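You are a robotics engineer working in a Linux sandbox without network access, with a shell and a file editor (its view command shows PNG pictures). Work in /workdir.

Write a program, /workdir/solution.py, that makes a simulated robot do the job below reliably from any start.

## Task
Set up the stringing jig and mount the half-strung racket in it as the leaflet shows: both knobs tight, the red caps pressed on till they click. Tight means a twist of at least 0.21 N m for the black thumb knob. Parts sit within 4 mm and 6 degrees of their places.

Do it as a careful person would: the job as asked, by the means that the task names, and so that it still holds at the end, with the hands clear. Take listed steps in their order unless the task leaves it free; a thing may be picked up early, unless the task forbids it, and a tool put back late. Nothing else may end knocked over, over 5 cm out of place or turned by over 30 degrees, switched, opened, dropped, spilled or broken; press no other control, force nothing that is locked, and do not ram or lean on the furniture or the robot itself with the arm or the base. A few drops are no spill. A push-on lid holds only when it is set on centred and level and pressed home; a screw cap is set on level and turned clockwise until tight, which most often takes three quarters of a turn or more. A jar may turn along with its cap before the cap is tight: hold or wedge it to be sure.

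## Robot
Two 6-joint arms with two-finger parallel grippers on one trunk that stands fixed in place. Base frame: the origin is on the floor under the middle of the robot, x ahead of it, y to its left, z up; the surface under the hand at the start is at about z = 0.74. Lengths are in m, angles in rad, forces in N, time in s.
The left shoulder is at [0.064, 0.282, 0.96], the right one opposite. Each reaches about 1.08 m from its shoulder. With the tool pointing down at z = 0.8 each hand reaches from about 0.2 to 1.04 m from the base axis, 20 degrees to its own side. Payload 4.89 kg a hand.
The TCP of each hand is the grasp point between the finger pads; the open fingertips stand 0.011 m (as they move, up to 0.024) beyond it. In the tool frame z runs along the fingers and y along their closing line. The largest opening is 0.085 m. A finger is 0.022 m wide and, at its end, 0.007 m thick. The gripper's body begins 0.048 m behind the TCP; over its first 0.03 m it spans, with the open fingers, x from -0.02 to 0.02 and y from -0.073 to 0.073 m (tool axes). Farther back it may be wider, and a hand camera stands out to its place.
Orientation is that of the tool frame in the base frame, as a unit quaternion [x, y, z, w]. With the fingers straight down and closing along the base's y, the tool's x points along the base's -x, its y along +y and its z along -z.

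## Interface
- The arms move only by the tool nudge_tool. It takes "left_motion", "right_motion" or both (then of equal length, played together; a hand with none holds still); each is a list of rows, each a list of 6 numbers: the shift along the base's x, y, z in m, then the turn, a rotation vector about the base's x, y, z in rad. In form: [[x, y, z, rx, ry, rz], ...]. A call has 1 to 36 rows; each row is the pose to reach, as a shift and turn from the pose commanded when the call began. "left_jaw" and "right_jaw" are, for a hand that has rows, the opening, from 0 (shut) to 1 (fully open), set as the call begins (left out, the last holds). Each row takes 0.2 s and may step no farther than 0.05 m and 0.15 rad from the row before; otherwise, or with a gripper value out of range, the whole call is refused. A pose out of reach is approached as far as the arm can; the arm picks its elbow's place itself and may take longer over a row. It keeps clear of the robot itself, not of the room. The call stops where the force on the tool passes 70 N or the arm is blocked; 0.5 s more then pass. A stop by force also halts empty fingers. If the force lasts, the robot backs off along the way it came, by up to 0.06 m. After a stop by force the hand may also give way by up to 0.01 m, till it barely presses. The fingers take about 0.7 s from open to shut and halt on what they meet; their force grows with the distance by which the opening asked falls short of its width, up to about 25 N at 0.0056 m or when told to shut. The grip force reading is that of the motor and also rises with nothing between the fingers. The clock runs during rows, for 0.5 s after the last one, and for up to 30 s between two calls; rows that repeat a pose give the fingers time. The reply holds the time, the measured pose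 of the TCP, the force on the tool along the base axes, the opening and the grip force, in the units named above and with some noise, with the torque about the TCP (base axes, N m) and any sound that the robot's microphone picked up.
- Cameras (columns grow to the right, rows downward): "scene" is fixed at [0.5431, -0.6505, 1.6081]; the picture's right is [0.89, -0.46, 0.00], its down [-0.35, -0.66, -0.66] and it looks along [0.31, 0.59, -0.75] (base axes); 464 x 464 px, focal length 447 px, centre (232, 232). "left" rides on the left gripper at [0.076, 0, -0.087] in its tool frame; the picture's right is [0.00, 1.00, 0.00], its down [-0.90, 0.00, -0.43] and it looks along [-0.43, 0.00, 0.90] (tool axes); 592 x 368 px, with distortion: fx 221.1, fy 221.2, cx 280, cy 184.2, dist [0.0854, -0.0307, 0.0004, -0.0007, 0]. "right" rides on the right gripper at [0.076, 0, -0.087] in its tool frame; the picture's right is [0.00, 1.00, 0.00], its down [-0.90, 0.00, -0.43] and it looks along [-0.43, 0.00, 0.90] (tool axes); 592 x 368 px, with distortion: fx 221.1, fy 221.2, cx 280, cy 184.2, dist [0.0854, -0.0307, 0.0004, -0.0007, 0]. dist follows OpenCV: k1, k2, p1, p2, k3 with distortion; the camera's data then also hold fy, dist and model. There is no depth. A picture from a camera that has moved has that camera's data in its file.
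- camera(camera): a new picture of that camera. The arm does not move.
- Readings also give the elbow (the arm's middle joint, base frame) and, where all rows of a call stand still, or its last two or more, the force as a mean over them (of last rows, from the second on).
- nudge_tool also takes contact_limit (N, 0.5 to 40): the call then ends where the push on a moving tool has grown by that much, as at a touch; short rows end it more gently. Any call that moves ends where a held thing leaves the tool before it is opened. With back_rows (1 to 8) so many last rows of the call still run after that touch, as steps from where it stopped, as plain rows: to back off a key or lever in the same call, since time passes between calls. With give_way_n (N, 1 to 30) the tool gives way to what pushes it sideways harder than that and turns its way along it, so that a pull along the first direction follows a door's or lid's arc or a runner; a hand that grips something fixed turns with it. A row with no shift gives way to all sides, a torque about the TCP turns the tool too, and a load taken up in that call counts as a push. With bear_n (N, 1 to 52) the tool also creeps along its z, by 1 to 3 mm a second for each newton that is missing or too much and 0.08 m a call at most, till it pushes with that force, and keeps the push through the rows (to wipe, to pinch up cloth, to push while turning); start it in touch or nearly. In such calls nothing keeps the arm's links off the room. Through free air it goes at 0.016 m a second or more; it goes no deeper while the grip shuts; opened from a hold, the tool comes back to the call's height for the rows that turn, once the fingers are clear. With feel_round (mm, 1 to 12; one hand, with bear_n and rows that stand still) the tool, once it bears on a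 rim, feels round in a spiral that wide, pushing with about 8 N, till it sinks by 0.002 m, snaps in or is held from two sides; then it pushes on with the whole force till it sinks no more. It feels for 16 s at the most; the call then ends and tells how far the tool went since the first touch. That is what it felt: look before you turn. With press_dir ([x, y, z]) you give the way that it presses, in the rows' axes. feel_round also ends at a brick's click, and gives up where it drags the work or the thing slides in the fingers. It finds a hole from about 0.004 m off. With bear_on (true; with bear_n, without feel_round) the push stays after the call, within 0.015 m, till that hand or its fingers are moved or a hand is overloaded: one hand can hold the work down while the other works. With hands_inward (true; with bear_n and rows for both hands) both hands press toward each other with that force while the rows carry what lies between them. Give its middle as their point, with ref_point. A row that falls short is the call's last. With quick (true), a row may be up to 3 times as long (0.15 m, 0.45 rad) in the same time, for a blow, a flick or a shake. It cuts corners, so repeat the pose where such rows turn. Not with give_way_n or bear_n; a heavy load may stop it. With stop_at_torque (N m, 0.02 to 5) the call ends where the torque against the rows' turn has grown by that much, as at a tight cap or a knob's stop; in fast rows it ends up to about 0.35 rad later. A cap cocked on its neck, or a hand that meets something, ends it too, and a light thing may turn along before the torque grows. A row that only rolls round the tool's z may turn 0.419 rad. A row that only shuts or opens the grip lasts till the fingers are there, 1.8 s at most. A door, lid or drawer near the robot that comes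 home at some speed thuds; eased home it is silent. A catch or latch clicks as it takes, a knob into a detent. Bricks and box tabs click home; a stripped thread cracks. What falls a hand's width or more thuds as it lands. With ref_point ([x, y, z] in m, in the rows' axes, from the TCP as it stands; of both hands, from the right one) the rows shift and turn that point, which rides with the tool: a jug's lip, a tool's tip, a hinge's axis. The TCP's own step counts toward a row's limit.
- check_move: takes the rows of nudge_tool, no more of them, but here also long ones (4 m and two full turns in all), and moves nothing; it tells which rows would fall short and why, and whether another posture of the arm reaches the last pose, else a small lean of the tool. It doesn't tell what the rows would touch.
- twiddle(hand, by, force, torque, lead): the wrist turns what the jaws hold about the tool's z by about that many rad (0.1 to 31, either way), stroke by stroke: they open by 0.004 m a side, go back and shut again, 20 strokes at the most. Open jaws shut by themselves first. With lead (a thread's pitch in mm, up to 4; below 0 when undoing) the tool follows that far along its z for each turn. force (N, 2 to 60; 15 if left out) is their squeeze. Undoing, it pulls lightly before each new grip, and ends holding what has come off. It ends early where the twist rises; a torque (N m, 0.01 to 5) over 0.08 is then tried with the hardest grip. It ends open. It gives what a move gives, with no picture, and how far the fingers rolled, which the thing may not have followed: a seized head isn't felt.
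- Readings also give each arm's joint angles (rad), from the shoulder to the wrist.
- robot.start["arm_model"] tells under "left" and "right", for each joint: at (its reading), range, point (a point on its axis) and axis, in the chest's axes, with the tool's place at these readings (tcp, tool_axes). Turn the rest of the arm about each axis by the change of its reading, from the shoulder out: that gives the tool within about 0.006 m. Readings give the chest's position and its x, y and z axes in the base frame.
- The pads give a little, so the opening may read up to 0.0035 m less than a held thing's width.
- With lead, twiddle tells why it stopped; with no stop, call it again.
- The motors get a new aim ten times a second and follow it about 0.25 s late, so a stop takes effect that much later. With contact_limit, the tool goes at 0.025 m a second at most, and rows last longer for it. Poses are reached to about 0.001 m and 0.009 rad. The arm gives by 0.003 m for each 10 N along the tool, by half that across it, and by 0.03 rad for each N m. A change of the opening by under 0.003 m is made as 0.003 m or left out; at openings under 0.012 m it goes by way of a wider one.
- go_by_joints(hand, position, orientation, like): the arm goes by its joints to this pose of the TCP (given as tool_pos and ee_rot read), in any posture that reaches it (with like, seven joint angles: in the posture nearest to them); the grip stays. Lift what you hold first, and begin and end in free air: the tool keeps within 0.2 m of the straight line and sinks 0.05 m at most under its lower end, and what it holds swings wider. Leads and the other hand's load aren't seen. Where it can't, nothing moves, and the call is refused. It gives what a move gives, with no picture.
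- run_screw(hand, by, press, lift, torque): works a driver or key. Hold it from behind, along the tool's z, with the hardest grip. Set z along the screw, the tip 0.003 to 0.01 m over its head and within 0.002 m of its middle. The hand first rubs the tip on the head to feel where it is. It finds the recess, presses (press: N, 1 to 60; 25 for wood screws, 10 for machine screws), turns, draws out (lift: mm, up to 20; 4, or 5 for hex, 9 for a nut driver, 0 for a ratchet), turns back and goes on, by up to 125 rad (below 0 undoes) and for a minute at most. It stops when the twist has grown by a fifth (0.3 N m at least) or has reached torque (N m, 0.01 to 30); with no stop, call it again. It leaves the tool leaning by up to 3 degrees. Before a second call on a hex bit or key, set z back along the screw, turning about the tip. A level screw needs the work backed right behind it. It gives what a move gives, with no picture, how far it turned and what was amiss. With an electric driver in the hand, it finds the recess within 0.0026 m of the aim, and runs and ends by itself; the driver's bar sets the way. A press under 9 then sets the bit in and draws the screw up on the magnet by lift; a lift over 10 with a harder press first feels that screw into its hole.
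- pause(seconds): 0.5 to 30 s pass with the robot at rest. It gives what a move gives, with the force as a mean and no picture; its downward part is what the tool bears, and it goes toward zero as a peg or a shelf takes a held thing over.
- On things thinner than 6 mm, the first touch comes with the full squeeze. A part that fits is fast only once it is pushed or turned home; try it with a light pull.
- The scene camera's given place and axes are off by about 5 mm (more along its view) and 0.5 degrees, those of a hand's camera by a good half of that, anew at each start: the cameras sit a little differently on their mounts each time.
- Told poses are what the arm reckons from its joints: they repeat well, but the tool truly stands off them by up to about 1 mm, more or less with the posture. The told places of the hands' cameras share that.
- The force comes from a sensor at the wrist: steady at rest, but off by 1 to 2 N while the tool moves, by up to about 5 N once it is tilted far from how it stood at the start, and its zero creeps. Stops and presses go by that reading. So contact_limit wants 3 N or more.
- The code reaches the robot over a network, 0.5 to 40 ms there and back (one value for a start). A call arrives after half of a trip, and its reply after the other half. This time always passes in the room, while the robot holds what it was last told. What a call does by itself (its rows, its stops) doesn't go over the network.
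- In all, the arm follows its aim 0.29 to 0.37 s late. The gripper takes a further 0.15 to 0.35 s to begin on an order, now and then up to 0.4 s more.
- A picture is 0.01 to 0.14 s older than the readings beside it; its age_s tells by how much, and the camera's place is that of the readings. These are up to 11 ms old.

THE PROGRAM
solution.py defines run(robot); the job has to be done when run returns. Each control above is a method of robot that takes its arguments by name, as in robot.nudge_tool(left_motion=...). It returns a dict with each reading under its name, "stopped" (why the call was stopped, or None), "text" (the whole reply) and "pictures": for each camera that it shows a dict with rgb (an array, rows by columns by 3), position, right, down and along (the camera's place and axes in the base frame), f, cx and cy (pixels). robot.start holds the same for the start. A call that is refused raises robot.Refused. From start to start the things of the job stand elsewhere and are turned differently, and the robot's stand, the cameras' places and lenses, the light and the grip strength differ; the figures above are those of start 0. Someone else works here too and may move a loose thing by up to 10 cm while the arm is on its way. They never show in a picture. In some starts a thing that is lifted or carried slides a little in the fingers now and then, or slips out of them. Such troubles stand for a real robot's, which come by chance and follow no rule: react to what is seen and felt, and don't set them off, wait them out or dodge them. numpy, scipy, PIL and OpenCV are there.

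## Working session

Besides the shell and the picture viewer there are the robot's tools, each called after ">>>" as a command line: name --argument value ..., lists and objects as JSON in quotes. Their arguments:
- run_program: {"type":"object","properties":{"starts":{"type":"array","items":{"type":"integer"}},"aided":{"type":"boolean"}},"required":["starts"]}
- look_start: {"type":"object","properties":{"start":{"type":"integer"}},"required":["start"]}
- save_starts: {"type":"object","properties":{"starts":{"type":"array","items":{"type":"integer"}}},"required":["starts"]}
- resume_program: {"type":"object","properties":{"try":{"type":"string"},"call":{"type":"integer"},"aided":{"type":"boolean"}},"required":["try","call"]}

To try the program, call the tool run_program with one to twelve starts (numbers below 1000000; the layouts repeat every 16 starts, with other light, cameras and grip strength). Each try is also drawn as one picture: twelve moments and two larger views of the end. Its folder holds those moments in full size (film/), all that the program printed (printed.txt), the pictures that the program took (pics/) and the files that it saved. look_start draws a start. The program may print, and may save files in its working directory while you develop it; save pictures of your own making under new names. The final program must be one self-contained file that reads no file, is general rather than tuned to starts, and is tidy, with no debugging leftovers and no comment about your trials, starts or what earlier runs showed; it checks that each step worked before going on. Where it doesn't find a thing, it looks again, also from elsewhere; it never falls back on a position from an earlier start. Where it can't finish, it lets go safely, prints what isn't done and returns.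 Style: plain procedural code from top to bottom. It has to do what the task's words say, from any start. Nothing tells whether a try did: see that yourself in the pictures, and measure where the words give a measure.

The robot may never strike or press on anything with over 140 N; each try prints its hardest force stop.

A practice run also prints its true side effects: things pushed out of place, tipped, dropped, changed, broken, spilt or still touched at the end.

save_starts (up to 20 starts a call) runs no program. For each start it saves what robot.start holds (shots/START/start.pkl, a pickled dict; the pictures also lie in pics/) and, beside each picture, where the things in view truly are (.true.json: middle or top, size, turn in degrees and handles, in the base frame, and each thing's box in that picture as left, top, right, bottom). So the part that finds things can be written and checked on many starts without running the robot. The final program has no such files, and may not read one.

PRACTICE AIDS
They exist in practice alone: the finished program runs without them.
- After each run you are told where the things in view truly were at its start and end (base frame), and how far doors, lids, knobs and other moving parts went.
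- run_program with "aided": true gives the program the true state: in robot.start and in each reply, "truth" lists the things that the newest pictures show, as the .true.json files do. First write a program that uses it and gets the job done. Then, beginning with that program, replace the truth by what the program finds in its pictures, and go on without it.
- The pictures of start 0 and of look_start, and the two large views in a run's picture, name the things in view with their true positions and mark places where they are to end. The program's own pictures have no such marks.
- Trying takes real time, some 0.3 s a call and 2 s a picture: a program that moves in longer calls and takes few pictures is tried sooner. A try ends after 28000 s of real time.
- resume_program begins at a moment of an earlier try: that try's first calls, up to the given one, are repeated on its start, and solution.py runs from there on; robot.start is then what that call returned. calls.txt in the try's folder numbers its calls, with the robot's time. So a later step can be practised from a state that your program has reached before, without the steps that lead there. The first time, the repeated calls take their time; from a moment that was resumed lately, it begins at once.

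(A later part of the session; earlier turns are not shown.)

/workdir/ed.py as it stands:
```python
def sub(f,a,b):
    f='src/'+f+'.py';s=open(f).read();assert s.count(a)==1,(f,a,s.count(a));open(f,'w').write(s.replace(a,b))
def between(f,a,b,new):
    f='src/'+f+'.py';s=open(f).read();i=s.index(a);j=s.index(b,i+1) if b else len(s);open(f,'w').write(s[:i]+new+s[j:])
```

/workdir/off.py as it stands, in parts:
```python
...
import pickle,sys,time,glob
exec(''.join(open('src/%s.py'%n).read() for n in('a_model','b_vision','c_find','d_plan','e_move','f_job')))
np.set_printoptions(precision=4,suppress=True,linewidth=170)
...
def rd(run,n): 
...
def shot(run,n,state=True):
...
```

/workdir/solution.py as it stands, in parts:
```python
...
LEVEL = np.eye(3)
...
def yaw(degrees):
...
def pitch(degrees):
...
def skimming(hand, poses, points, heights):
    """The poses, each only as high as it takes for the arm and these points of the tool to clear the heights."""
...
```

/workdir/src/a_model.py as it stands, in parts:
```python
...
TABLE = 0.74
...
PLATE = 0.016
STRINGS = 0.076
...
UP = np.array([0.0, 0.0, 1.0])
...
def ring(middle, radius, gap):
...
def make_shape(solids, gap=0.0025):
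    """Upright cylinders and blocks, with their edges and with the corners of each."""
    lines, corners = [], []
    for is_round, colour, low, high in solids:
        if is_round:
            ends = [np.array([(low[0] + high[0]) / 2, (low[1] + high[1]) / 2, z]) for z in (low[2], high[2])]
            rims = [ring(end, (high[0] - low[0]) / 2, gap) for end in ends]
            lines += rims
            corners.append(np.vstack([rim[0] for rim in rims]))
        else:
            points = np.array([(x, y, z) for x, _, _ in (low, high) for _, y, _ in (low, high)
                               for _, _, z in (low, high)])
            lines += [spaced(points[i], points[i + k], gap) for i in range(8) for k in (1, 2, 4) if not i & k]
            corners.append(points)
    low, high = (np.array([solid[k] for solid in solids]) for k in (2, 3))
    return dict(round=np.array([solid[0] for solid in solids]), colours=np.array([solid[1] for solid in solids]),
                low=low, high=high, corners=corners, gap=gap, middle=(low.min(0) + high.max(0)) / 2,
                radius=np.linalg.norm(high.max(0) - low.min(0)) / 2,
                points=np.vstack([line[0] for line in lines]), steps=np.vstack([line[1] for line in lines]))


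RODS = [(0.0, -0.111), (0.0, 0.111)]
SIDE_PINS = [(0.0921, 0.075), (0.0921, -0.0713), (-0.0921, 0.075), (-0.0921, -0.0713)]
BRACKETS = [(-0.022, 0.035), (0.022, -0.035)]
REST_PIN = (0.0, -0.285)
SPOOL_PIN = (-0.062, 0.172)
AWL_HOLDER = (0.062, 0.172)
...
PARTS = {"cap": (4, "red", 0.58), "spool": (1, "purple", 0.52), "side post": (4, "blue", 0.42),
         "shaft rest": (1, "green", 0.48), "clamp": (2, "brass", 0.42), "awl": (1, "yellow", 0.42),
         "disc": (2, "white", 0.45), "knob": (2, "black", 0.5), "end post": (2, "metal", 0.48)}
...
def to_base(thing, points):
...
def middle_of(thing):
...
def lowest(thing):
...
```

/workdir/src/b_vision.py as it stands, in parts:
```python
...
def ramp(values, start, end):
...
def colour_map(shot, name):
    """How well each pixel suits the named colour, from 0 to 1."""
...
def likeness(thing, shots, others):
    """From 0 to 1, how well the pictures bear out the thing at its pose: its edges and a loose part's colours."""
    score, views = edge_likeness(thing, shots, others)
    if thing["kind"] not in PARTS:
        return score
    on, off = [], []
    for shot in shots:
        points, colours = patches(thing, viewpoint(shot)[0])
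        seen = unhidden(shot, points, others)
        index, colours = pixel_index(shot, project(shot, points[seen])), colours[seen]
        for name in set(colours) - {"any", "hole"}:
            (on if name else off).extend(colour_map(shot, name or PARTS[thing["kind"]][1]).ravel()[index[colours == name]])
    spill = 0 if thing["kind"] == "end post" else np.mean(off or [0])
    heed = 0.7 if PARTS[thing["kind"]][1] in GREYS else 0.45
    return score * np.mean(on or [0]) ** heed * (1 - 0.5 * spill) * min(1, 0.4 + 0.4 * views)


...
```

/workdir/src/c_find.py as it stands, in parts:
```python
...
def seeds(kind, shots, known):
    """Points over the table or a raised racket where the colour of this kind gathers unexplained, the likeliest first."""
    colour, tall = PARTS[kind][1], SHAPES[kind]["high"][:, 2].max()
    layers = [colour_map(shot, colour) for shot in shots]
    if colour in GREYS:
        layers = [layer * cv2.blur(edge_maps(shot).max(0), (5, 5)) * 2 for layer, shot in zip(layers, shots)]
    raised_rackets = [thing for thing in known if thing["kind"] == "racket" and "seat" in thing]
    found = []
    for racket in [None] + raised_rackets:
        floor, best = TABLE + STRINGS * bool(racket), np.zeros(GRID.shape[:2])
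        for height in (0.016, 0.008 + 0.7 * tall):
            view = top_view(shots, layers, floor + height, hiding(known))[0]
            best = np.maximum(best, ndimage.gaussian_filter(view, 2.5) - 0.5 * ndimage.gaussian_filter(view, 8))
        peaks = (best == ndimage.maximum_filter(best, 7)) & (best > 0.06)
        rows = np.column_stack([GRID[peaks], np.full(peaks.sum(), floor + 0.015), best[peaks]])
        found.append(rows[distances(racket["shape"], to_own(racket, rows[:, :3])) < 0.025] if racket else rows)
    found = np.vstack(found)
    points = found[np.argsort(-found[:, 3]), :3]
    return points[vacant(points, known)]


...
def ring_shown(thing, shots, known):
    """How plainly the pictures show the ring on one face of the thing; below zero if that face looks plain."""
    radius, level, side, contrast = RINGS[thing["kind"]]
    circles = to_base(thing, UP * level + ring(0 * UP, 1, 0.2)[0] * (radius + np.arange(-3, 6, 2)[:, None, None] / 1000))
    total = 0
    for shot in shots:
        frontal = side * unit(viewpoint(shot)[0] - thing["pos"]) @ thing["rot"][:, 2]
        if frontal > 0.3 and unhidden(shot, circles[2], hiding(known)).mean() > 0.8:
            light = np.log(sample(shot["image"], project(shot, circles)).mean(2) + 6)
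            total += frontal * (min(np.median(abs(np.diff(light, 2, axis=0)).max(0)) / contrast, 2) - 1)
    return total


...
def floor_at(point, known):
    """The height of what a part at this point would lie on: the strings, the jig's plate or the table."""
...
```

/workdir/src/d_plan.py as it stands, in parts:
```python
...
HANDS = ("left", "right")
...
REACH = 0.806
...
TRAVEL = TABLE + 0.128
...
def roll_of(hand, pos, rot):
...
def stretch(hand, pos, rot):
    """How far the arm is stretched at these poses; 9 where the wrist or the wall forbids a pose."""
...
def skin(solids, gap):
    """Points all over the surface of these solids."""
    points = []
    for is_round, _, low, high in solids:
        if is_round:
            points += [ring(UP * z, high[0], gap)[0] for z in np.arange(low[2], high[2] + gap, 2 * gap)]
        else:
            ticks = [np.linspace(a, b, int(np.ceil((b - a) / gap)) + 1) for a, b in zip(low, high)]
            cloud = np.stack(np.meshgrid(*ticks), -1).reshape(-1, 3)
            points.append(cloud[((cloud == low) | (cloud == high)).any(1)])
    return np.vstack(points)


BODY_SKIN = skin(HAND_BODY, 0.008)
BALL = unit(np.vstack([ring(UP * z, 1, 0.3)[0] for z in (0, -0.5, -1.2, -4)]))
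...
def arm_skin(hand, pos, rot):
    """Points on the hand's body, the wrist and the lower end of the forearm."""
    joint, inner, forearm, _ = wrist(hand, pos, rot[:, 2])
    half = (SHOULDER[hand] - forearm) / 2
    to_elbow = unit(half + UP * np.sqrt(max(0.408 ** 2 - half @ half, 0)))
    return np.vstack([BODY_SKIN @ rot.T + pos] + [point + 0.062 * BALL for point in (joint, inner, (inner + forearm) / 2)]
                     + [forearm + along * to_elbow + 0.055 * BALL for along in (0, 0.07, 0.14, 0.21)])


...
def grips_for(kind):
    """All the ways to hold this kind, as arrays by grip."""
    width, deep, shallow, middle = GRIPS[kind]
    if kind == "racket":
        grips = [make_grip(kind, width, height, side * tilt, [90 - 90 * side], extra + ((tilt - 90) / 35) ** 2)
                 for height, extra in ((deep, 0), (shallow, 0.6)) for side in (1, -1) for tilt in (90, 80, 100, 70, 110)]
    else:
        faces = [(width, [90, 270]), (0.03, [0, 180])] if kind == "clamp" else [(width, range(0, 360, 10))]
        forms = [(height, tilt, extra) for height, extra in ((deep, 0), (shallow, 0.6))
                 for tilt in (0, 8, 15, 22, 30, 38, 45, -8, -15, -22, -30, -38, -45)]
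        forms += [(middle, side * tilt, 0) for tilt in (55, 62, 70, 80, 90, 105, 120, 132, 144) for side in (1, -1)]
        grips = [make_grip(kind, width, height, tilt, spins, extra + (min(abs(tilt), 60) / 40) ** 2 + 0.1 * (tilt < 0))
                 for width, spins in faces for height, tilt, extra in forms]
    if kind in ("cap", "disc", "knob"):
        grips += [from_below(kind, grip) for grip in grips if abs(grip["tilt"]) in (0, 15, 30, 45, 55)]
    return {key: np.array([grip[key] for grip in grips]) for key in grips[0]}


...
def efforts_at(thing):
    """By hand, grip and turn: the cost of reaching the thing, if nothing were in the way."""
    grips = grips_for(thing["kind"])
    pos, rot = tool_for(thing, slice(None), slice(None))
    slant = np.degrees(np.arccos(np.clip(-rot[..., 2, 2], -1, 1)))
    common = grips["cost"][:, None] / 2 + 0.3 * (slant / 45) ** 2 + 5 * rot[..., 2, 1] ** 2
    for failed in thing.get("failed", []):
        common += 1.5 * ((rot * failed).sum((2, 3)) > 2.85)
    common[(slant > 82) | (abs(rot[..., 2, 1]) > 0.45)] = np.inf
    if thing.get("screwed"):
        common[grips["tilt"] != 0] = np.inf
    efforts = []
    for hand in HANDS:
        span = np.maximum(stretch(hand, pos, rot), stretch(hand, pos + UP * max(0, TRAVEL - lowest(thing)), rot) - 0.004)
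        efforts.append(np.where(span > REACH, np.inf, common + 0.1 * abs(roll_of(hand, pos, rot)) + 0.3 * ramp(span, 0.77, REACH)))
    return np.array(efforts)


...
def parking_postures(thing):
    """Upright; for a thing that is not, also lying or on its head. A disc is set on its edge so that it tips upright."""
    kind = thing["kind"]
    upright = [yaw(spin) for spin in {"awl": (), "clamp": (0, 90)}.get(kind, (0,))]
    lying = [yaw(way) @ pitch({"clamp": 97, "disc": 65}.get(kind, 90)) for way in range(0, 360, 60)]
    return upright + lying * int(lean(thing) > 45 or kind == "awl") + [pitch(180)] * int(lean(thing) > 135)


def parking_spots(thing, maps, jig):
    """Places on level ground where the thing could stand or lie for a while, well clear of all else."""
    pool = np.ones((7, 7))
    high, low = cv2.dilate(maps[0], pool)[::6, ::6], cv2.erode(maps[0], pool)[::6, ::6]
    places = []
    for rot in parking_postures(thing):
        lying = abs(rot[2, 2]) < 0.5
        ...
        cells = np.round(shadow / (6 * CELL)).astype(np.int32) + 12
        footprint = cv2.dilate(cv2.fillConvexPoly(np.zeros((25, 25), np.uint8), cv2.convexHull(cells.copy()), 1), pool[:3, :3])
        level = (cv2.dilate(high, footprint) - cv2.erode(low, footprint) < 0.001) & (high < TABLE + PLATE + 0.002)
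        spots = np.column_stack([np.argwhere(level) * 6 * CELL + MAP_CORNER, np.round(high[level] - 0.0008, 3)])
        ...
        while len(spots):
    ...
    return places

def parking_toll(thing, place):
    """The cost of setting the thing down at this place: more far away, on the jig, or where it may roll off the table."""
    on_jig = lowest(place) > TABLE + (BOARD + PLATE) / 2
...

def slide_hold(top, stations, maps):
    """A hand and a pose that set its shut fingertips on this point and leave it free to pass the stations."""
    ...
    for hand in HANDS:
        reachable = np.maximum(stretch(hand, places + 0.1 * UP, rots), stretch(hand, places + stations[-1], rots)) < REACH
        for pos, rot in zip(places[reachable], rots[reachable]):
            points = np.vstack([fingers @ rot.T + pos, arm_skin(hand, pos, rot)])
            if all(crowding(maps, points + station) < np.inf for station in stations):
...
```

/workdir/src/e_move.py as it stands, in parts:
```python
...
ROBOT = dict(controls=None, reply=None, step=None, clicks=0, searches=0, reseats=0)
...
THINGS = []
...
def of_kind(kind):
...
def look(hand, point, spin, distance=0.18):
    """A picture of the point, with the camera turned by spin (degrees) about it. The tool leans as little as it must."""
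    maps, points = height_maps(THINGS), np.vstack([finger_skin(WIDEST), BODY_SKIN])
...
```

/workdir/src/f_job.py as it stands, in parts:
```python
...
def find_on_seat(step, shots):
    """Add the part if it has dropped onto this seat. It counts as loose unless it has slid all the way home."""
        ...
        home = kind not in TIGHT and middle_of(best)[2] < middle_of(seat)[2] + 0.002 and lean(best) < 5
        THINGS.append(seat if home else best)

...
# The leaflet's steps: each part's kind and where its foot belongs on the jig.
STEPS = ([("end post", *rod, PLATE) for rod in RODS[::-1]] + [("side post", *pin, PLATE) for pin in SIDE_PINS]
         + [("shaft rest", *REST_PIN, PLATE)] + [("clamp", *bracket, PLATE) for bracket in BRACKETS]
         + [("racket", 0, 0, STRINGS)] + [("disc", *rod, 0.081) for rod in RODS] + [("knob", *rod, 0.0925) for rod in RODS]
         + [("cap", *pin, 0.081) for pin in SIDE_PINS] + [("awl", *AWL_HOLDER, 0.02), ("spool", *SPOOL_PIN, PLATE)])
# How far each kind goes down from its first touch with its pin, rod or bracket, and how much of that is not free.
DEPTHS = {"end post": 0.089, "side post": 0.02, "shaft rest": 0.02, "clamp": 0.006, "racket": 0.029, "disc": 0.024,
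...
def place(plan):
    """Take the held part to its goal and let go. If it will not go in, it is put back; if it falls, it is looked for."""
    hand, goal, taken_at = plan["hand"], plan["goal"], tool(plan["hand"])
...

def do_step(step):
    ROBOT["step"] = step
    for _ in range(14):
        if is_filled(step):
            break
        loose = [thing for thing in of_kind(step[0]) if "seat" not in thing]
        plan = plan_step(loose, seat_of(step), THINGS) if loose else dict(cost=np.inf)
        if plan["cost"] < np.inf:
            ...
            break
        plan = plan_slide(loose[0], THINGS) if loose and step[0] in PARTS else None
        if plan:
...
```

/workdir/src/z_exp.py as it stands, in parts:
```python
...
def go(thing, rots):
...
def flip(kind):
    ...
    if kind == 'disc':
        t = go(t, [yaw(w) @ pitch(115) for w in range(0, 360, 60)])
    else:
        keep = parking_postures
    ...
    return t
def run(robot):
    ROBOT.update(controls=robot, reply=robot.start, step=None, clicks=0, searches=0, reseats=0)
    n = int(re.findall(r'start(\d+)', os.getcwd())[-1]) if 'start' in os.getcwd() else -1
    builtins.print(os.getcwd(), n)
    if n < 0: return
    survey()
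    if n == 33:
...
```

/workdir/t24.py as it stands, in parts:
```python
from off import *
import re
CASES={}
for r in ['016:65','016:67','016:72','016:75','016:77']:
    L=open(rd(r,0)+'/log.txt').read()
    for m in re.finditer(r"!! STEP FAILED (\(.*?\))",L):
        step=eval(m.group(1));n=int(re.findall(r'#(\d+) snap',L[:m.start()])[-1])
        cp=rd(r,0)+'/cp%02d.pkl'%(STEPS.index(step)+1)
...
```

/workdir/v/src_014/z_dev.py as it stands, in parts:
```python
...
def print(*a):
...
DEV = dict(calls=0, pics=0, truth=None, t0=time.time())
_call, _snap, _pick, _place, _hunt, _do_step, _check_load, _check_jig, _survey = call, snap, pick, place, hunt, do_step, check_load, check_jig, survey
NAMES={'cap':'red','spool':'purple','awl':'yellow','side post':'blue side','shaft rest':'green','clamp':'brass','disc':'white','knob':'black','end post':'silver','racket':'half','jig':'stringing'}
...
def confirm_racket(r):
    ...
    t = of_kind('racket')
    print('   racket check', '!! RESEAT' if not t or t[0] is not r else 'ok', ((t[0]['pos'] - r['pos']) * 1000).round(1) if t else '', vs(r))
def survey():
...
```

```bash
cd /workdir && python - <<'E'
import re,glob
for f in glob.glob('src/[a-fz]_*.py'):
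    s=open(f).read();o=s
    s=re.sub(r'(?<![\w"])height\(hand\)','tool_height(hand)',s)
    s=re.sub(r'(?<![\w_"])place\(plan\)','deliver(plan)',s)
    s=re.sub(r'(?<![\w_"])route\(hand','poses_along(hand',s)
    s=re.sub(r'(?<![\w_"])slide\(plan\)','drag(plan)',s)
    s=s.replace('plan_slide','plan_drag').replace('slide_hold','drag_hold')
    if s!=o: open(f,'w').write(s);print(f)
from ed import *
sub('z_dev','= call, snap, pick, place, hunt','= call, snap, pick, deliver, hunt')
sub('a_model','for is_round, colour, low, high in solids:','for is_round, _, low, high in solids:')
sub('b_vision','''            (on if name else off).extend(colour_map(shot, name or PARTS[thing["kind"]][1]).ravel()[index[colours == name]])
''','''            suits = colour_map(shot, name or PARTS[thing["kind"]][1]).ravel()
            (on if name else off).extend(suits[index[colours == name]])
''')
sub('c_find','"""Points over the table or a raised racket where the colour of this kind gathers unexplained, the likeliest first."""','"""Where the colour of this kind gathers unexplained over the table or a raised racket, the likeliest first."""')
sub('c_find','''    circles = to_base(thing, UP * level + ring(0 * UP, 1, 0.2)[0] * (radius + np.arange(-3, 6, 2)[:, None, None] / 1000))
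''','''    radii = radius + np.linspace(-0.003, 0.005, 5)
    circles = to_base(thing, UP * level + np.multiply.outer(radii, ring(0 * UP, 1, 0.2)[0]))
''')
sub('d_plan','''    return np.vstack([BODY_SKIN @ rot.T + pos] + [point + 0.062 * BALL for point in (joint, inner, (inner + forearm) / 2)]
''','''    return np.vstack([BODY_SKIN @ rot.T + pos]
                     + [point + 0.062 * BALL for point in (joint, inner, (inner + forearm) / 2)]
''')
sub('d_plan','''                 for height, extra in ((deep, 0), (shallow, 0.6)) for side in (1, -1) for tilt in (90, 80, 100, 70, 110)]
''','''                 for height, extra in ((deep, 0), (shallow, 0.6))
                 for side in (1, -1) for tilt in (90, 80, 100, 70, 110)]
''')
sub('d_plan','''    efforts = []
    for hand in HANDS:
        span = np.maximum(stretch(hand, pos, rot), stretch(hand, pos + UP * max(0, TRAVEL - lowest(thing)), rot) - 0.004)
        efforts.append(np.where(span > REACH, np.inf, common + 0.1 * abs(roll_of(hand, pos, rot)) + 0.3 * ramp(span, 0.77, REACH)))
''','''    efforts, lifted = [], pos + UP * max(0, TRAVEL - lowest(thing))
    for hand in HANDS:
        span = np.maximum(stretch(hand, pos, rot), stretch(hand, lifted, rot) - 0.004)
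        effort = common + 0.1 * abs(roll_of(hand, pos, rot)) + 0.3 * ramp(span, 0.77, REACH)
        efforts.append(np.where(span > REACH, np.inf, effort))
''')
sub('d_plan','"""Upright; for a thing that is not, also lying or on its head. A disc is set on its edge so that it tips upright."""','"""Upright; for a thing that is not, also lying or on its head. A disc is set on edge so that it tips upright."""')
sub('d_plan','''        footprint = cv2.dilate(cv2.fillConvexPoly(np.zeros((25, 25), np.uint8), cv2.convexHull(cells.copy()), 1), pool[:3, :3])
''','''        footprint = cv2.fillConvexPoly(np.zeros((25, 25), np.uint8), cv2.convexHull(cells.copy()), 1)
        footprint = cv2.dilate(footprint, np.ones((3, 3)))
''')
sub('d_plan','"""The cost of setting the thing down at this place: more far away, on the jig, or where it may roll off the table."""','"""The cost of setting the thing down there: more if far away, on the jig, or where it may roll off the table."""')
sub('d_plan','''        reachable = np.maximum(stretch(hand, places + 0.1 * UP, rots), stretch(hand, places + stations[-1], rots)) < REACH
        for pos, rot in zip(places[reachable], rots[reachable]):
''','''        spans = np.maximum(stretch(hand, places + 0.1 * UP, rots), stretch(hand, places + stations[-1], rots))
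        for pos, rot in zip(places[spans < REACH], rots[spans < REACH]):
''')
sub('e_move','''    return risks.sum() + risks[0] * (places[0, 2] - tool_height(hand)) / 0.02 + 99 * (stretch(hand, places, rots) > REACH).sum()
''','''    lift = (places[0, 2] - tool_height(hand)) / 0.02
    return risks.sum() + risks[0] * lift + 99 * (stretch(hand, places, rots) > REACH).sum()
''')
sub('e_move','"""A picture of the point, with the camera turned by spin (degrees) about it. The tool leans as little as it must."""','"""A picture of the point, with the camera turned by spin (degrees) about it and leaning as little as it must."""')
sub('f_job','''STEPS = ([("end post", *rod, PLATE) for rod in RODS[::-1]] + [("side post", *pin, PLATE) for pin in SIDE_PINS]
         + [("shaft rest", *REST_PIN, PLATE)] + [("clamp", *bracket, PLATE) for bracket in BRACKETS]
         + [("racket", 0, 0, STRINGS)] + [("disc", *rod, 0.081) for rod in RODS] + [("knob", *rod, 0.0925) for rod in RODS]
         + [("cap", *pin, 0.081) for pin in SIDE_PINS] + [("awl", *AWL_HOLDER, 0.02), ("spool", *SPOOL_PIN, PLATE)])
''','''STEPS = [*[("end post", *rod, PLATE) for rod in RODS[::-1]],
         *[("side post", *pin, PLATE) for pin in SIDE_PINS],
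         ("shaft rest", *REST_PIN, PLATE),
         *[("clamp", *bracket, PLATE) for bracket in BRACKETS],
         ("racket", 0, 0, STRINGS),
         *[("disc", *rod, 0.081) for rod in RODS],
         *[("knob", *rod, 0.0925) for rod in RODS],
         *[("cap", *pin, 0.081) for pin in SIDE_PINS],
         ("awl", *AWL_HOLDER, 0.02),
         ("spool", *SPOOL_PIN, PLATE)]
''')
sub('f_job','"""Take the held part to its goal and let go. If it will not go in, it is put back; if it falls, it is looked for."""','"""Take the held part to its goal and let go. Put it back if it will not go in; look for it if it falls."""')
sub('f_job','''def do_step(step):
    ROBOT["step"] = step
''','''def loose_parts(kind):
    """The parts of this kind that are still to be set. One that has fallen onto the jig goes before the others."""
    loose = [thing for thing in of_kind(kind) if "seat" not in thing]
    return [thing for thing in loose if floor_at(middle_of(thing), THINGS) > TABLE] or loose


def do_step(step):
    ROBOT["step"] = step
''')
sub('f_job','''        loose = [thing for thing in of_kind(step[0]) if "seat" not in thing]
        plan = plan_step''','''        loose = loose_parts(step[0])
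        plan = plan_step''')
E
python build.py final; awk 'length>120{print FILENAME": "FNR": "$0}' src/[a-f]_*.py
cat > t34.py <<'E'
from off import *
import re
for r in sys.argv[1:]:
    L=open(rd(r,0)+'/log.txt').read();i=L.index('racket check')
    ns=[int(n) for n in re.findall(r'#(\d+) snap',L[:i])[-4:]]
    S=[shot(r,n) for n in ns];out=[]
    SURE=0
    for step in STEPS[10:]:
        n=len(THINGS);find_on_seat(step,S);t=THINGS[n:];del THINGS[n:]
        out.append('%s %s'%(step[0],'%.2f'%t[0]['score'] if t and 'score' in t[0] else ('HOME' if t else '-')))
    print(r,' | '.join(out),flush=True)
E
sed -i 's/THINGS.append(seat if home else best)/THINGS.append(seat if home else best)/' src/f_job.py; sed -i 's/^import re$/import re\nexec(open("src\/f_job.py").read().split("def find_on_seat")[1].split("def take_stock")[0].join(["def find_on_seat",""]).replace("seat if home else best","best"))/' t34.py; python t34.py 014:58 014:62 014:64 014:73
```

```text
src/e_move.py
src/z_dev.py
src/z_exp.py
src/f_job.py
src/d_plan.py
1891 lines
src/e_move.py: 168:     ways = [skimming(hand, poses_along(hand, [start, *detour, pos], rot, 0.01, 0.055), points, heights) for detour in detours]
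014:58 disc 0.07 | disc 0.07 | knob 0.08 | knob 0.11 | cap 0.01 | cap 0.01 | cap - | cap - | awl 0.08 | spool -
014:62 disc 0.12 | disc 0.08 | knob 0.11 | knob 0.10 | cap 0.01 | cap 0.01 | cap - | cap - | awl 0.10 | spool -
014:64 disc 0.08 | disc 0.08 | knob 0.07 | knob 0.12 | cap 0.00 | cap - | cap - | cap - | awl 0.08 | spool -
014:73 disc 0.09 | disc 0.08 | knob 0.10 | knob 0.11 | cap 0.01 | cap 0.03 | cap - | cap - | awl 0.06 | spool -
```

```bash
cd /workdir && python - <<'E'
from ed import *
sub('e_move','''    ways = [skimming(hand, poses_along(hand, [start, *detour, pos], rot, 0.01, 0.055), points, heights) for detour in detours]
''','''    ways = [skimming(hand, poses_along(hand, [start, *detour, pos], rot, 0.01, 0.055), points, heights)
            for detour in detours]
''')
s=open('src/z_exp.py').read()
s=s.replace('''        t = go(t, [yaw(w) @ pitch(115) for w in range(0, 360, 60)])
''','''        t = go(t, [LEVEL])
        t = go(t, [yaw(w) @ pitch(105) for w in range(0, 360, 30)])
''').replace("def run(robot):\n","_run3 = run\ndef run(robot):\n").replace("    builtins.print(os.getcwd(), n)\n    if n < 0: return\n","    if n > 70: return _run3(robot)\n")
open('src/z_exp.py','w').write(s)
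E
grep -n "place(" src/z_*.py; rm -rf v/src_019; cp -r src v/src_019; python build.py dev && cat src/z_exp.py >> solution.py && python -c "compile(open('solution.py').read(),'s','exec')"
```

```text
src/z_dev.py:38:          np.array(r[h + '_force']).round(1), np.array(r[h + '_torque']).round(2), (r['stopped'] or '').split(';')[0].replace('the force on the tool changed by as much as was asked','TOUCH')))
src/z_dev.py:74:    _place(plan)
2035 lines
```

>>> run_program --starts '[17,84,92,93,87,85,91]' --aided true

```text
start 17: the program ran to its end; ended at 240 s after 85 calls; force stops 0; side effects: none; picture: runs/019_start17/film.png
truly, at the start (base frame, m): stringing jig base middle [0.858, -0.011, 0.793], turned -90.0 degrees; silver end post middle [0.768, -0.215, 0.78], turned -90.0 degrees; white clamp disc middle [0.979, 0.547, 0.754], turned 57.0 degrees; silver end post middle [0.863, -0.362, 0.772], turned 157.0 degrees; white clamp disc middle [0.958, 0.453, 0.754], turned -90.0 degrees; blue side post middle [0.708, -0.206, 0.787], turned -90.0 degrees; blue side post middle [0.708, -0.262, 0.787], turned -90.0 degrees; blue side post middle [0.708, -0.318, 0.787], turned -90.0 degrees; blue side post middle [0.708, -0.374, 0.787], turned -90.0 degrees; brass string clamp middle [0.633, -0.224, 0.777], turned 70.0 degrees; brass string clamp middle [0.651, -0.3, 0.777], turned -90.0 degrees; green shaft rest middle [0.765, -0.351, 0.776], turned -177.0 degrees; purple string spool middle [0.996, 0.356, 0.759], turned 2.0 degrees; yellow setting awl middle [0.955, 0.305, 0.801], turned -90.0 degrees; half-strung racket middle [0.685, 0.19, 0.751], turned -7.0 degrees; black thumb knob middle [0.934, 0.372, 0.76], turned -18.0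 degrees
truly, at the end (base frame, m): stringing jig base middle [0.858, -0.011, 0.793], turned -90.0 degrees; silver end post middle [0.768, -0.215, 0.78], turned -90.0 degrees; white clamp disc middle [0.979, 0.547, 0.754], turned 57.0 degrees; silver end post middle [0.863, -0.362, 0.772], turned 157.0 degrees; white clamp disc middle [0.621, 0.102, 0.746], turned -61.0 degrees; blue side post middle [0.708, -0.206, 0.787], turned -90.0 degrees; blue side post middle [0.708, -0.262, 0.787], turned -90.0 degrees; blue side post middle [0.708, -0.318, 0.787], turned -90.0 degrees; blue side post middle [0.708, -0.374, 0.787], turned -90.0 degrees; brass string clamp middle [0.633, -0.224, 0.777], turned 70.0 degrees; brass string clamp middle [0.651, -0.3, 0.777], turned -90.0 degrees; green shaft rest middle [0.765, -0.351, 0.776], turned -177.0 degrees; purple string spool middle [0.996, 0.356, 0.759], turned 2.0 degrees; yellow setting awl middle [0.955, 0.305, 0.801], turned -90.0 degrees; half-strung racket middle [0.686, 0.19, 0.751], turned -7.0 degrees; black thumb knob middle [0.934, 0.372, 0.76], turned -18.0 degrees
!! HUNT disc; !! NOT PLACED disc no truth near; !! HUNT disc

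start 84: the program ran to its end; ended at 1513 s after 539 calls; force stops 0; side effects: none; picture: runs/019_start84/film.png
truly, at the start (base frame, m): stringing jig base middle [0.858, 0.039, 0.793], turned -90.0 degrees; silver end post middle [0.764, -0.162, 0.78], turned -89.0 degrees; white clamp disc middle [0.982, 0.615, 0.752], turned 70.0 degrees; silver end post middle [0.762, -0.253, 0.78], turned -167.0 degrees; white clamp disc middle [0.995, 0.504, 0.752], turned 28.0 degrees; blue side post middle [0.704, -0.154, 0.787], turned -89.0 degrees; blue side post middle [0.705, -0.21, 0.787], turned -89.0 degrees; blue side post middle [0.741, -0.392, 0.754], turned 6.0 degrees; blue side post middle [0.842, -0.313, 0.754], turned 97.0 degrees; brass string clamp middle [0.631, -0.176, 0.777], turned -35.0 degrees; brass string clamp middle [0.648, -0.248, 0.777], turned -89.0 degrees; green shaft rest middle [0.82, -0.29, 0.768], turned -102.0 degrees; purple string spool middle [0.873, 0.355, 0.761], turned -90.0 degrees; yellow setting awl middle [0.955, 0.355, 0.801], turned -90.0 degrees; half-strung racket middle [0.685, 0.24, 0.751], turned -7.0 degrees; black thumb knob middle [0.955, 0.427, 0.76], turned 180.0 degrees
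truly, at the end (base frame, m): stringing jig base middle [0.858, 0.039, 0.793], turned -90.0 degrees; silver end post middle [0.858, 0.197, 0.788], turned -56.0 degrees; white clamp disc middle [0.858, 0.197, 0.827], turned 26.0 degrees; silver end post middle [0.858, -0.026, 0.788], turned -147.0 degrees; white clamp disc middle [0.858, -0.025, 0.827], turned -74.0 degrees; blue side post middle [0.95, 0.16, 0.795], turned -40.0 degrees; blue side post middle [0.949, 0.015, 0.795], turned -99.0 degrees; blue side post middle [0.765, 0.161, 0.795], turned 115.0 degrees; blue side post middle [0.767, 0.015, 0.795], turned 110.0 degrees; brass string clamp middle [0.836, 0.121, 0.785], turned -90.0 degrees; brass string clamp middle [0.88, 0.051, 0.785], turned -90.0 degrees; green shaft rest middle [0.857, -0.199, 0.784], turned -91.0 degrees; purple string spool middle [0.796, 0.258, 0.769], turned -120.0 degrees; yellow setting awl middle [0.921, 0.256, 0.809], turned -90.0 degrees; half-strung racket middle [0.858, -0.122, 0.816], turned 0.0 degrees; black thumb knob middle [0.858, 0.197, 0.845], turned 98.0 degrees
!! HUNT cap; !! NOT PICKED shaft rest; !! HUNT disc; !! NOT PLACED disc no truth near; !! HUNT disc; !! NOT PLACED disc err [17.  -1.  15.4] tilt 65.0; Done: every part is in its place. 3402s

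start 92: the program ran to its end; ended at 1429 s after 504 calls; force stops 0; side effects: none; picture: runs/019_start92/film.png
truly, at the start (base frame, m): stringing jig base middle [0.858, 0.039, 0.793], turned -90.0 degrees; silver end post middle [0.767, -0.163, 0.78], turned -93.0 degrees; white clamp disc middle [0.958, 0.579, 0.754], turned -90.0 degrees; silver end post middle [0.855, -0.264, 0.772], turned -157.0 degrees; white clamp disc middle [0.995, 0.521, 0.752], turned 1.0 degrees; blue side post middle [0.689, -0.199, 0.787], turned 80.0 degrees; blue side post middle [0.702, -0.254, 0.787], turned 75.0 degrees; blue side post middle [0.786, -0.334, 0.787], turned -36.0 degrees; blue side post middle [0.698, -0.318, 0.787], turned -93.0 degrees; brass string clamp middle [0.65, -0.161, 0.777], turned -93.0 degrees; brass string clamp middle [0.634, -0.242, 0.777], turned -62.0 degrees; green shaft rest middle [0.877, -0.326, 0.768], turned 149.0 degrees; purple string spool middle [0.873, 0.355, 0.761], turned -90.0 degrees; yellow setting awl middle [0.955, 0.355, 0.801], turned -90.0 degrees; half-strung racket middle [0.685, 0.24, 0.751], turned -7.0 degrees; black thumb knob middle [1.014, 0.421, 0.756], turned 97.0 degrees
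truly, at the end (base frame, m): stringing jig base middle [0.858, 0.039, 0.793], turned -90.0 degrees; silver end post middle [0.858, 0.196, 0.788], turned -69.0 degrees; white clamp disc middle [0.858, -0.026, 0.827], turned 107.0 degrees; silver end post middle [0.857, -0.025, 0.788], turned -127.0 degrees; white clamp disc middle [0.858, 0.197, 0.827], turned 73.0 degrees; blue side post middle [0.951, 0.161, 0.795], turned 135.0 degrees; blue side post middle [0.949, 0.014, 0.795], turned 89.0 degrees; blue side post middle [0.767, 0.015, 0.795], turned -14.0 degrees; blue side post middle [0.766, 0.161, 0.795], turned -63.0 degrees; brass string clamp middle [0.836, 0.12, 0.785], turned -89.0 degrees; brass string clamp middle [0.88, 0.05, 0.785], turned -91.0 degrees; green shaft rest middle [0.857, -0.199, 0.784], turned 159.0 degrees; purple string spool middle [0.796, 0.258, 0.769], turned -120.0 degrees; yellow setting awl middle [0.92, 0.257, 0.809], turned -90.0 degrees; half-strung racket middle [0.858, -0.121, 0.816], turned 0.0 degrees; black thumb knob middle [0.858, 0.197, 0.845], turned 96.0 degrees
!! HUNT racket; !! NOT PLACED racket err [-0.5  0.2  0. ] tilt 90; Done: every part is in its place. 3429s

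start 93: the program ran to its end; ended at 1328 s after 476 calls; force stops 0; side effects: none; picture: runs/019_start93/film.png
truly, at the start (base frame, m): stringing jig base middle [0.858, 0.089, 0.793], turned -90.0 degrees; silver end post middle [0.826, -0.28, 0.777], turned 162.0 degrees; white clamp disc middle [1.0, 0.651, 0.751], turned -179.0 degrees; silver end post middle [0.877, -0.204, 0.772], turned 94.0 degrees; white clamp disc middle [0.958, 0.553, 0.754], turned -90.0 degrees; blue side post middle [0.721, -0.091, 0.787], turned 132.0 degrees; blue side post middle [0.718, -0.165, 0.787], turned -90.0 degrees; blue side post middle [0.718, -0.221, 0.787], turned -90.0 degrees; blue side post middle [0.694, -0.266, 0.787], turned 116.0 degrees; brass string clamp middle [0.661, -0.122, 0.777], turned -90.0 degrees; brass string clamp middle [0.668, -0.195, 0.777], turned -116.0 degrees; green shaft rest middle [0.821, -0.217, 0.768], turned -172.0 degrees; purple string spool middle [0.873, 0.405, 0.761], turned -90.0 degrees; yellow setting awl middle [0.955, 0.405, 0.801], turned -90.0 degrees; half-strung racket middle [0.685, 0.29, 0.751], turned -7.0 degrees; black thumb knob middle [0.985, 0.497, 0.76], turned 170.0 degrees
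truly, at the end (base frame, m): stringing jig base middle [0.858, 0.089, 0.793], turned -90.0 degrees; silver end post middle [0.858, 0.247, 0.788], turned 175.0 degrees; white clamp disc middle [0.858, 0.247, 0.827], turned -130.0 degrees; silver end post middle [0.857, 0.024, 0.788], turned 108.0 degrees; white clamp disc middle [0.858, 0.024, 0.827], turned 180.0 degrees; blue side post middle [0.951, 0.211, 0.795], turned 142.0 degrees; blue side post middle [0.949, 0.065, 0.795], turned -51.0 degrees; blue side post middle [0.767, 0.064, 0.795], turned -70.0 degrees; blue side post middle [0.766, 0.211, 0.795], turned 127.0 degrees; brass string clamp middle [0.836, 0.171, 0.785], turned -90.0 degrees; brass string clamp middle [0.88, 0.101, 0.785], turned -90.0 degrees; green shaft rest middle [0.858, -0.149, 0.784], turned -172.0 degrees; purple string spool middle [0.796, 0.308, 0.769], turned -140.0 degrees; yellow setting awl middle [0.921, 0.307, 0.809], turned -100.0 degrees; half-strung racket middle [0.859, -0.072, 0.816], turned 0.0 degrees; black thumb knob middle [0.858, 0.247, 0.845], turned 135.0 degrees
!! HUNT end post; !! NOT PLACED end post no truth near; !! HUNT cap; !! NOT PICKED cap; Done: every part is in its place. 3028s

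start 87: the program ran to its end; ended at 1865 s after 669 calls; force stops 0; side effects: none; picture: runs/019_start87/film.png
truly, at the start (base frame, m): stringing jig base middle [0.858, -0.011, 0.793], turned -90.0 degrees; silver end post middle [0.768, -0.215, 0.78], turned -90.0 degrees; white clamp disc middle [0.958, 0.529, 0.754], turned -90.0 degrees; silver end post middle [0.876, -0.364, 0.772], turned 153.0 degrees; white clamp disc middle [0.918, 0.452, 0.754], turned -55.0 degrees; blue side post middle [0.708, -0.206, 0.787], turned -90.0 degrees; blue side post middle [0.708, -0.262, 0.787], turned -90.0 degrees; blue side post middle [0.708, -0.318, 0.787], turned -90.0 degrees; blue side post middle [0.721, -0.378, 0.787], turned 147.0 degrees; brass string clamp middle [0.617, -0.242, 0.775], turned -45.0 degrees; brass string clamp middle [0.629, -0.324, 0.777], turned 160.0 degrees; green shaft rest middle [0.819, -0.44, 0.753], turned -101.0 degrees; purple string spool middle [0.873, 0.305, 0.761], turned -90.0 degrees; yellow setting awl middle [0.955, 0.305, 0.801], turned -90.0 degrees; half-strung racket middle [0.685, 0.19, 0.751], turned -7.0 degrees; black thumb knob middle [1.021, 0.462, 0.756], turned -92.0 degrees
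truly, at the end (base frame, m): stringing jig base middle [0.865, -0.008, 0.793], turned -92.0 degrees; silver end post middle [0.869, 0.149, 0.788], turned -65.0 degrees; white clamp disc middle [0.87, 0.15, 0.827], turned -60.0 degrees; silver end post middle [0.864, -0.073, 0.788], turned 172.0 degrees; white clamp disc middle [0.864, -0.072, 0.827], turned 164.0 degrees; blue side post middle [0.962, 0.111, 0.795], turned -62.0 degrees; blue side post middle [0.956, -0.035, 0.796], turned -11.0 degrees; blue side post middle [0.777, 0.116, 0.795], turned -31.0 degrees; blue side post middle [0.774, -0.03, 0.795], turned 176.0 degrees; brass string clamp middle [0.846, 0.075, 0.785], turned -92.0 degrees; brass string clamp middle [0.888, 0.003, 0.785], turned 88.0 degrees; green shaft rest middle [0.858, -0.246, 0.784], turned 17.0 degrees; purple string spool middle [0.81, 0.213, 0.769], turned -121.0 degrees; yellow setting awl middle [0.934, 0.208, 0.809], turned -91.0 degrees; half-strung racket middle [0.862, -0.168, 0.816], turned -1.0 degrees; black thumb knob middle [0.87, 0.149, 0.845], turned -149.0 degrees
!! HUNT side post; !! NOT PICKED end post; !! HUNT; !! NOT PLACED knob no truth near; !! HUNT; !! NOT PLACED knob no truth near; !! HUNT; !! NOT PLACED knob no truth near; !! HUNT; !! NOT PLACED knob no truth near; !! HUNT cap; !! NOT PICKED cap; !! NOT PICKED cap; !! HUNT; Done: every part is in its place. 4555s

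start 85: the program ran to its end; ended at 1287 s after 457 calls; force stops 0; side effects: none; picture: runs/019_start85/film.png
truly, at the start (base frame, m): stringing jig base middle [0.858, 0.039, 0.793], turned -90.0 degrees; silver end post middle [0.76, -0.173, 0.78], turned -86.0 degrees; white clamp disc middle [1.073, 0.548, 0.746], turned 123.0 degrees; silver end post middle [0.842, -0.325, 0.772], turned 147.0 degrees; white clamp disc middle [0.954, 0.488, 0.754], turned 87.0 degrees; blue side post middle [0.684, -0.153, 0.787], turned 45.0 degrees; blue side post middle [0.703, -0.224, 0.787], turned -86.0 degrees; blue side post middle [0.707, -0.28, 0.787], turned -86.0 degrees; blue side post middle [0.679, -0.331, 0.787], turned 102.0 degrees; brass string clamp middle [0.623, -0.201, 0.777], turned 170.0 degrees; brass string clamp middle [0.649, -0.265, 0.777], turned -86.0 degrees; green shaft rest middle [0.77, -0.323, 0.776], turned -86.0 degrees; purple string spool middle [0.873, 0.355, 0.761], turned -90.0 degrees; yellow setting awl middle [0.955, 0.355, 0.801], turned -90.0 degrees; half-strung racket middle [0.685, 0.24, 0.751], turned -7.0 degrees; black thumb knob middle [0.955, 0.427, 0.76], turned 180.0 degrees
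truly, at the end (base frame, m): stringing jig base middle [0.858, 0.039, 0.793], turned -90.0 degrees; silver end post middle [0.858, 0.197, 0.788], turned -56.0 degrees; white clamp disc middle [0.858, 0.197, 0.827], turned -167.0 degrees; silver end post middle [0.858, -0.025, 0.788], turned 167.0 degrees; white clamp disc middle [0.858, -0.026, 0.827], turned -73.0 degrees; blue side post middle [0.951, 0.161, 0.795], turned 75.0 degrees; blue side post middle [0.949, 0.015, 0.796], turned -17.0 degrees; blue side post middle [0.768, 0.015, 0.796], turned -67.0 degrees; blue side post middle [0.766, 0.161, 0.795], turned 83.0 degrees; brass string clamp middle [0.836, 0.121, 0.785], turned -90.0 degrees; brass string clamp middle [0.88, 0.051, 0.785], turned -90.0 degrees; green shaft rest middle [0.858, -0.2, 0.784], turned -76.0 degrees; purple string spool middle [0.796, 0.258, 0.769], turned -129.0 degrees; yellow setting awl middle [0.921, 0.258, 0.809], turned -90.0 degrees; half-strung racket middle [0.858, -0.121, 0.816], turned 0.0 degrees; black thumb knob middle [0.858, 0.197, 0.845], turned 97.0 degrees
!! NOT PICKED cap; Done: every part is in its place. 2985s

start 91: the program ran to its end; ended at 1519 s after 533 calls; force stops 0; side effects: none; picture: runs/019_start91/film.png
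truly, at the start (base frame, m): stringing jig base middle [0.858, -0.011, 0.793], turned -90.0 degrees; silver end post middle [0.768, -0.215, 0.78], turned -90.0 degrees; white clamp disc middle [0.992, 0.55, 0.753], turned 163.0 degrees; silver end post middle [0.849, -0.309, 0.772], turned 2.0 degrees; white clamp disc middle [0.969, 0.435, 0.754], turned 152.0 degrees; blue side post middle [0.717, -0.192, 0.787], turned -102.0 degrees; blue side post middle [0.708, -0.262, 0.787], turned -90.0 degrees; blue side post middle [0.708, -0.318, 0.787], turned -90.0 degrees; blue side post middle [0.708, -0.374, 0.787], turned -90.0 degrees; brass string clamp middle [0.612, -0.201, 0.774], turned 25.0 degrees; brass string clamp middle [0.651, -0.3, 0.777], turned -90.0 degrees; green shaft rest middle [0.768, -0.365, 0.776], turned -90.0 degrees; purple string spool middle [0.89, 0.294, 0.761], turned 27.0 degrees; yellow setting awl middle [0.955, 0.305, 0.801], turned -90.0 degrees; half-strung racket middle [0.685, 0.19, 0.751], turned -7.0 degrees; black thumb knob middle [0.955, 0.377, 0.76], turned 180.0 degrees
truly, at the end (base frame, m): stringing jig base middle [0.858, -0.011, 0.793], turned -90.0 degrees; silver end post middle [0.858, 0.147, 0.788], turned -60.0 degrees; white clamp disc middle [0.858, 0.147, 0.827], turned 115.0 degrees; silver end post middle [0.858, -0.075, 0.788], turned 12.0 degrees; white clamp disc middle [0.858, -0.076, 0.827], turned 11.0 degrees; blue side post middle [0.767, -0.035, 0.795], turned 122.0 degrees; blue side post middle [0.951, 0.111, 0.795], turned -10.0 degrees; blue side post middle [0.949, -0.035, 0.795], turned -11.0 degrees; blue side post middle [0.766, 0.111, 0.795], turned -49.0 degrees; brass string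 clamp middle [0.88, 0.0, 0.785], turned 90.0 degrees; brass string clamp middle [0.836, 0.071, 0.785], turned -90.0 degrees; green shaft rest middle [0.858, -0.25, 0.784], turned -80.0 degrees; purple string spool middle [0.797, 0.208, 0.769], turned -13.0 degrees; yellow setting awl middle [0.92, 0.207, 0.809], turned -90.0 degrees; half-strung racket middle [0.857, -0.174, 0.816], turned 0.0 degrees; black thumb knob middle [0.858, 0.147, 0.845], turned 98.0 degrees
!! HUNT side post; !! NOT PICKED end post; !! HUNT clamp; !! NOT PICKED end post; !! HUNT side post; !! NOT PLACED side post no truth near; Done: every part is in its place. 3389s
```

```bash
cd /workdir; for s in 17 84 92 93 85 91 87; do echo "== $s"; grep -E -B1 -A3 "!!" runs/019_start$s/log.txt | grep -E "^(EXP|PICK|!!| picked| placed| !!)" | sed 's/  */ /g' | cut -c1-170; done; grep -E "^(EXP|PICK)" runs/019_start17/log.txt
```

```text
== 17
!! HUNT disc [0.6459 0.0628 0.813 ]
 !! NOT PLACED disc no truth near
!! HUNT disc [0.6218 0.1014 0.746 ]
== 84
!! HUNT cap [ 0.6654 -0.3201 0.7568]
 !! NOT PICKED shaft rest score 0.64 err [-0.2 0.3 0.2] tilt 0.0/0
PICK shaft rest at [ 0.6888 -0.4017 0.7682] lean 0 by right tilt 0 cost 0.0 to ('shaft rest', 0.0, -0.285, 0.016)
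!! HUNT disc [0.9405 0.5193 0.8422]
 !! NOT PLACED disc no truth near
PICK disc at [1.0221 0.6152 0.746 ] lean 180 by left tilt 135 cost 6.2 to [0.6608 0.492 0.7589]
!! HUNT disc [0.666 0.492 0.7614]
 !! NOT PLACED disc err [17. -1. 15.4] tilt 65.0/0
PICK disc at [0.6501 0.4926 0.746 ] lean 0 by left tilt 0 cost 0.9 to ('disc', 0.0, 0.111, 0.081)
== 92
!! HUNT racket [ 0.8573 -0.1616 0.8747]
 !! NOT PLACED racket err [-0.5 0.2 0. ] tilt 90.0/0
PICK racket at [ 0.8566 -0.1231 0.8167] lean 90 by right tilt 90 cost 0.3 to ('racket', 0, 0, 0.076)
== 93
!! HUNT end post [ 0.9076 -0.1662 0.8284]
 !! NOT PLACED end post no truth near
PICK end post at [ 0.8759 -0.2189 0.7728] lean 0 by right tilt 15 cost 0.2 to ('end post', 0.0, -0.111, 0.016)
!! HUNT cap [0.8583 0.6383 0.7568]
 !! NOT PICKED cap score 0.70 
PICK cap at [0.8674 0.585 0.7568] lean 0 by left tilt 8 cost 0.2 to ('cap', -0.0921, -0.0713, 0.081)
== 85
 !! NOT PICKED cap score 0.79 
PICK cap at [ 0.6228 -0.3586 0.7538] lean 21 by right tilt 8 cost 0.7 to ('cap', -0.0921, 0.075, 0.081)
== 91
!! HUNT side post [ 0.7062 -0.2631 0.7876]
 !! NOT PICKED end post score 0.62 err [ 1.1 -0.9 0.8] tilt 0.0/0
PICK end post at [ 0.7691 -0.2159 0.7808] lean 0 by left tilt 15 cost 0.5 to ('end post', 0.0, 0.111, 0.016)
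!! HUNT clamp [ 0.6495 -0.3019 0.777 ]
 !! NOT PICKED end post score 0.62 err [ 1.1 -1. 0.8] tilt 0.0/0
PICK end post at [ 0.7691 -0.216 0.7808] lean 0 by left tilt 15 cost 0.5 to ('end post', 0.0, 0.111, 0.016)
!! HUNT side post [0.9165 0.091 0.8464]
 !! NOT PLACED side post no truth near
PICK side post at [0.8858 0.0482 0.7697] lean 90 by left tilt 90 cost 7.0 to [ 0.7533 -0.144 0.7537]
== 87
!! HUNT side post [ 0.7054 -0.2062 0.7876]
 !! NOT PICKED end post score 0.74 err [1.2 0.5 0.8] tilt 0.0/0
PICK end post at [ 0.7692 -0.2145 0.7808] lean 0 by left tilt 22 cost 0.4 to ('end post', 0.0, 0.111, 0.016)
!! HUNT None
 !! NOT PLACED knob no truth near
PICK knob at [ 0.8498 -0.078 0.8461] lean 32 by right tilt 0 cost 0.6 to ('knob', 0.0, -0.111, 0.0925)
!! HUNT None
 !! NOT PLACED knob no truth near
PICK knob at [ 0.862 -0.0831 0.8459] lean 8 by right tilt 0 cost 0.4 to ('knob', 0.0, -0.111, 0.0925)
!! HUNT None
 !! NOT PLACED knob no truth near
PICK knob at [ 0.8624 -0.0788 0.8453] lean 3 by right tilt 0 cost 0.4 to ('knob', 0.0, -0.111, 0.0925)
!! HUNT None
 !! NOT PLACED knob no truth near
PICK knob at [ 0.864 -0.0792 0.8451] lean 4 by right tilt 0 cost 0.5 to ('knob', 0.0, -0.111, 0.0925)
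!! HUNT cap [ 0.6513 -0.3792 0.7568]
 !! NOT PICKED cap score 0.64 
PICK cap at [ 0.6333 -0.3655 0.7568] lean 0 by right tilt 22 cost 0.9 to ('cap', 0.0921, -0.0713, 0.081)
 !! NOT PICKED cap score 0.76 
PICK cap at [0.8581 0.5652 0.7532] lean 25 by left tilt 55 cost 3.0 to ('cap', -0.0921, -0.0713, 0.081)
!! HUNT None
EXP go disc 0.08594702826820431
PICK disc at [0.9597 0.4524 0.754 ] lean 0 by left tilt 8 cost 0.1 to [0.63   0.06   0.7403]
EXP go disc 2.8291207733590698
PICK disc at [0.6301 0.0597 0.7461] lean 0 by right tilt 45 cost 2.8 to [ 0.93   -0.1684  0.7623]
EXP relook disc was lean 0 ('lean 0 score 0.56', 'err [ 0.8 -0.3  0. ] tilt 0.0/0')
EXP end disc 0.0
```

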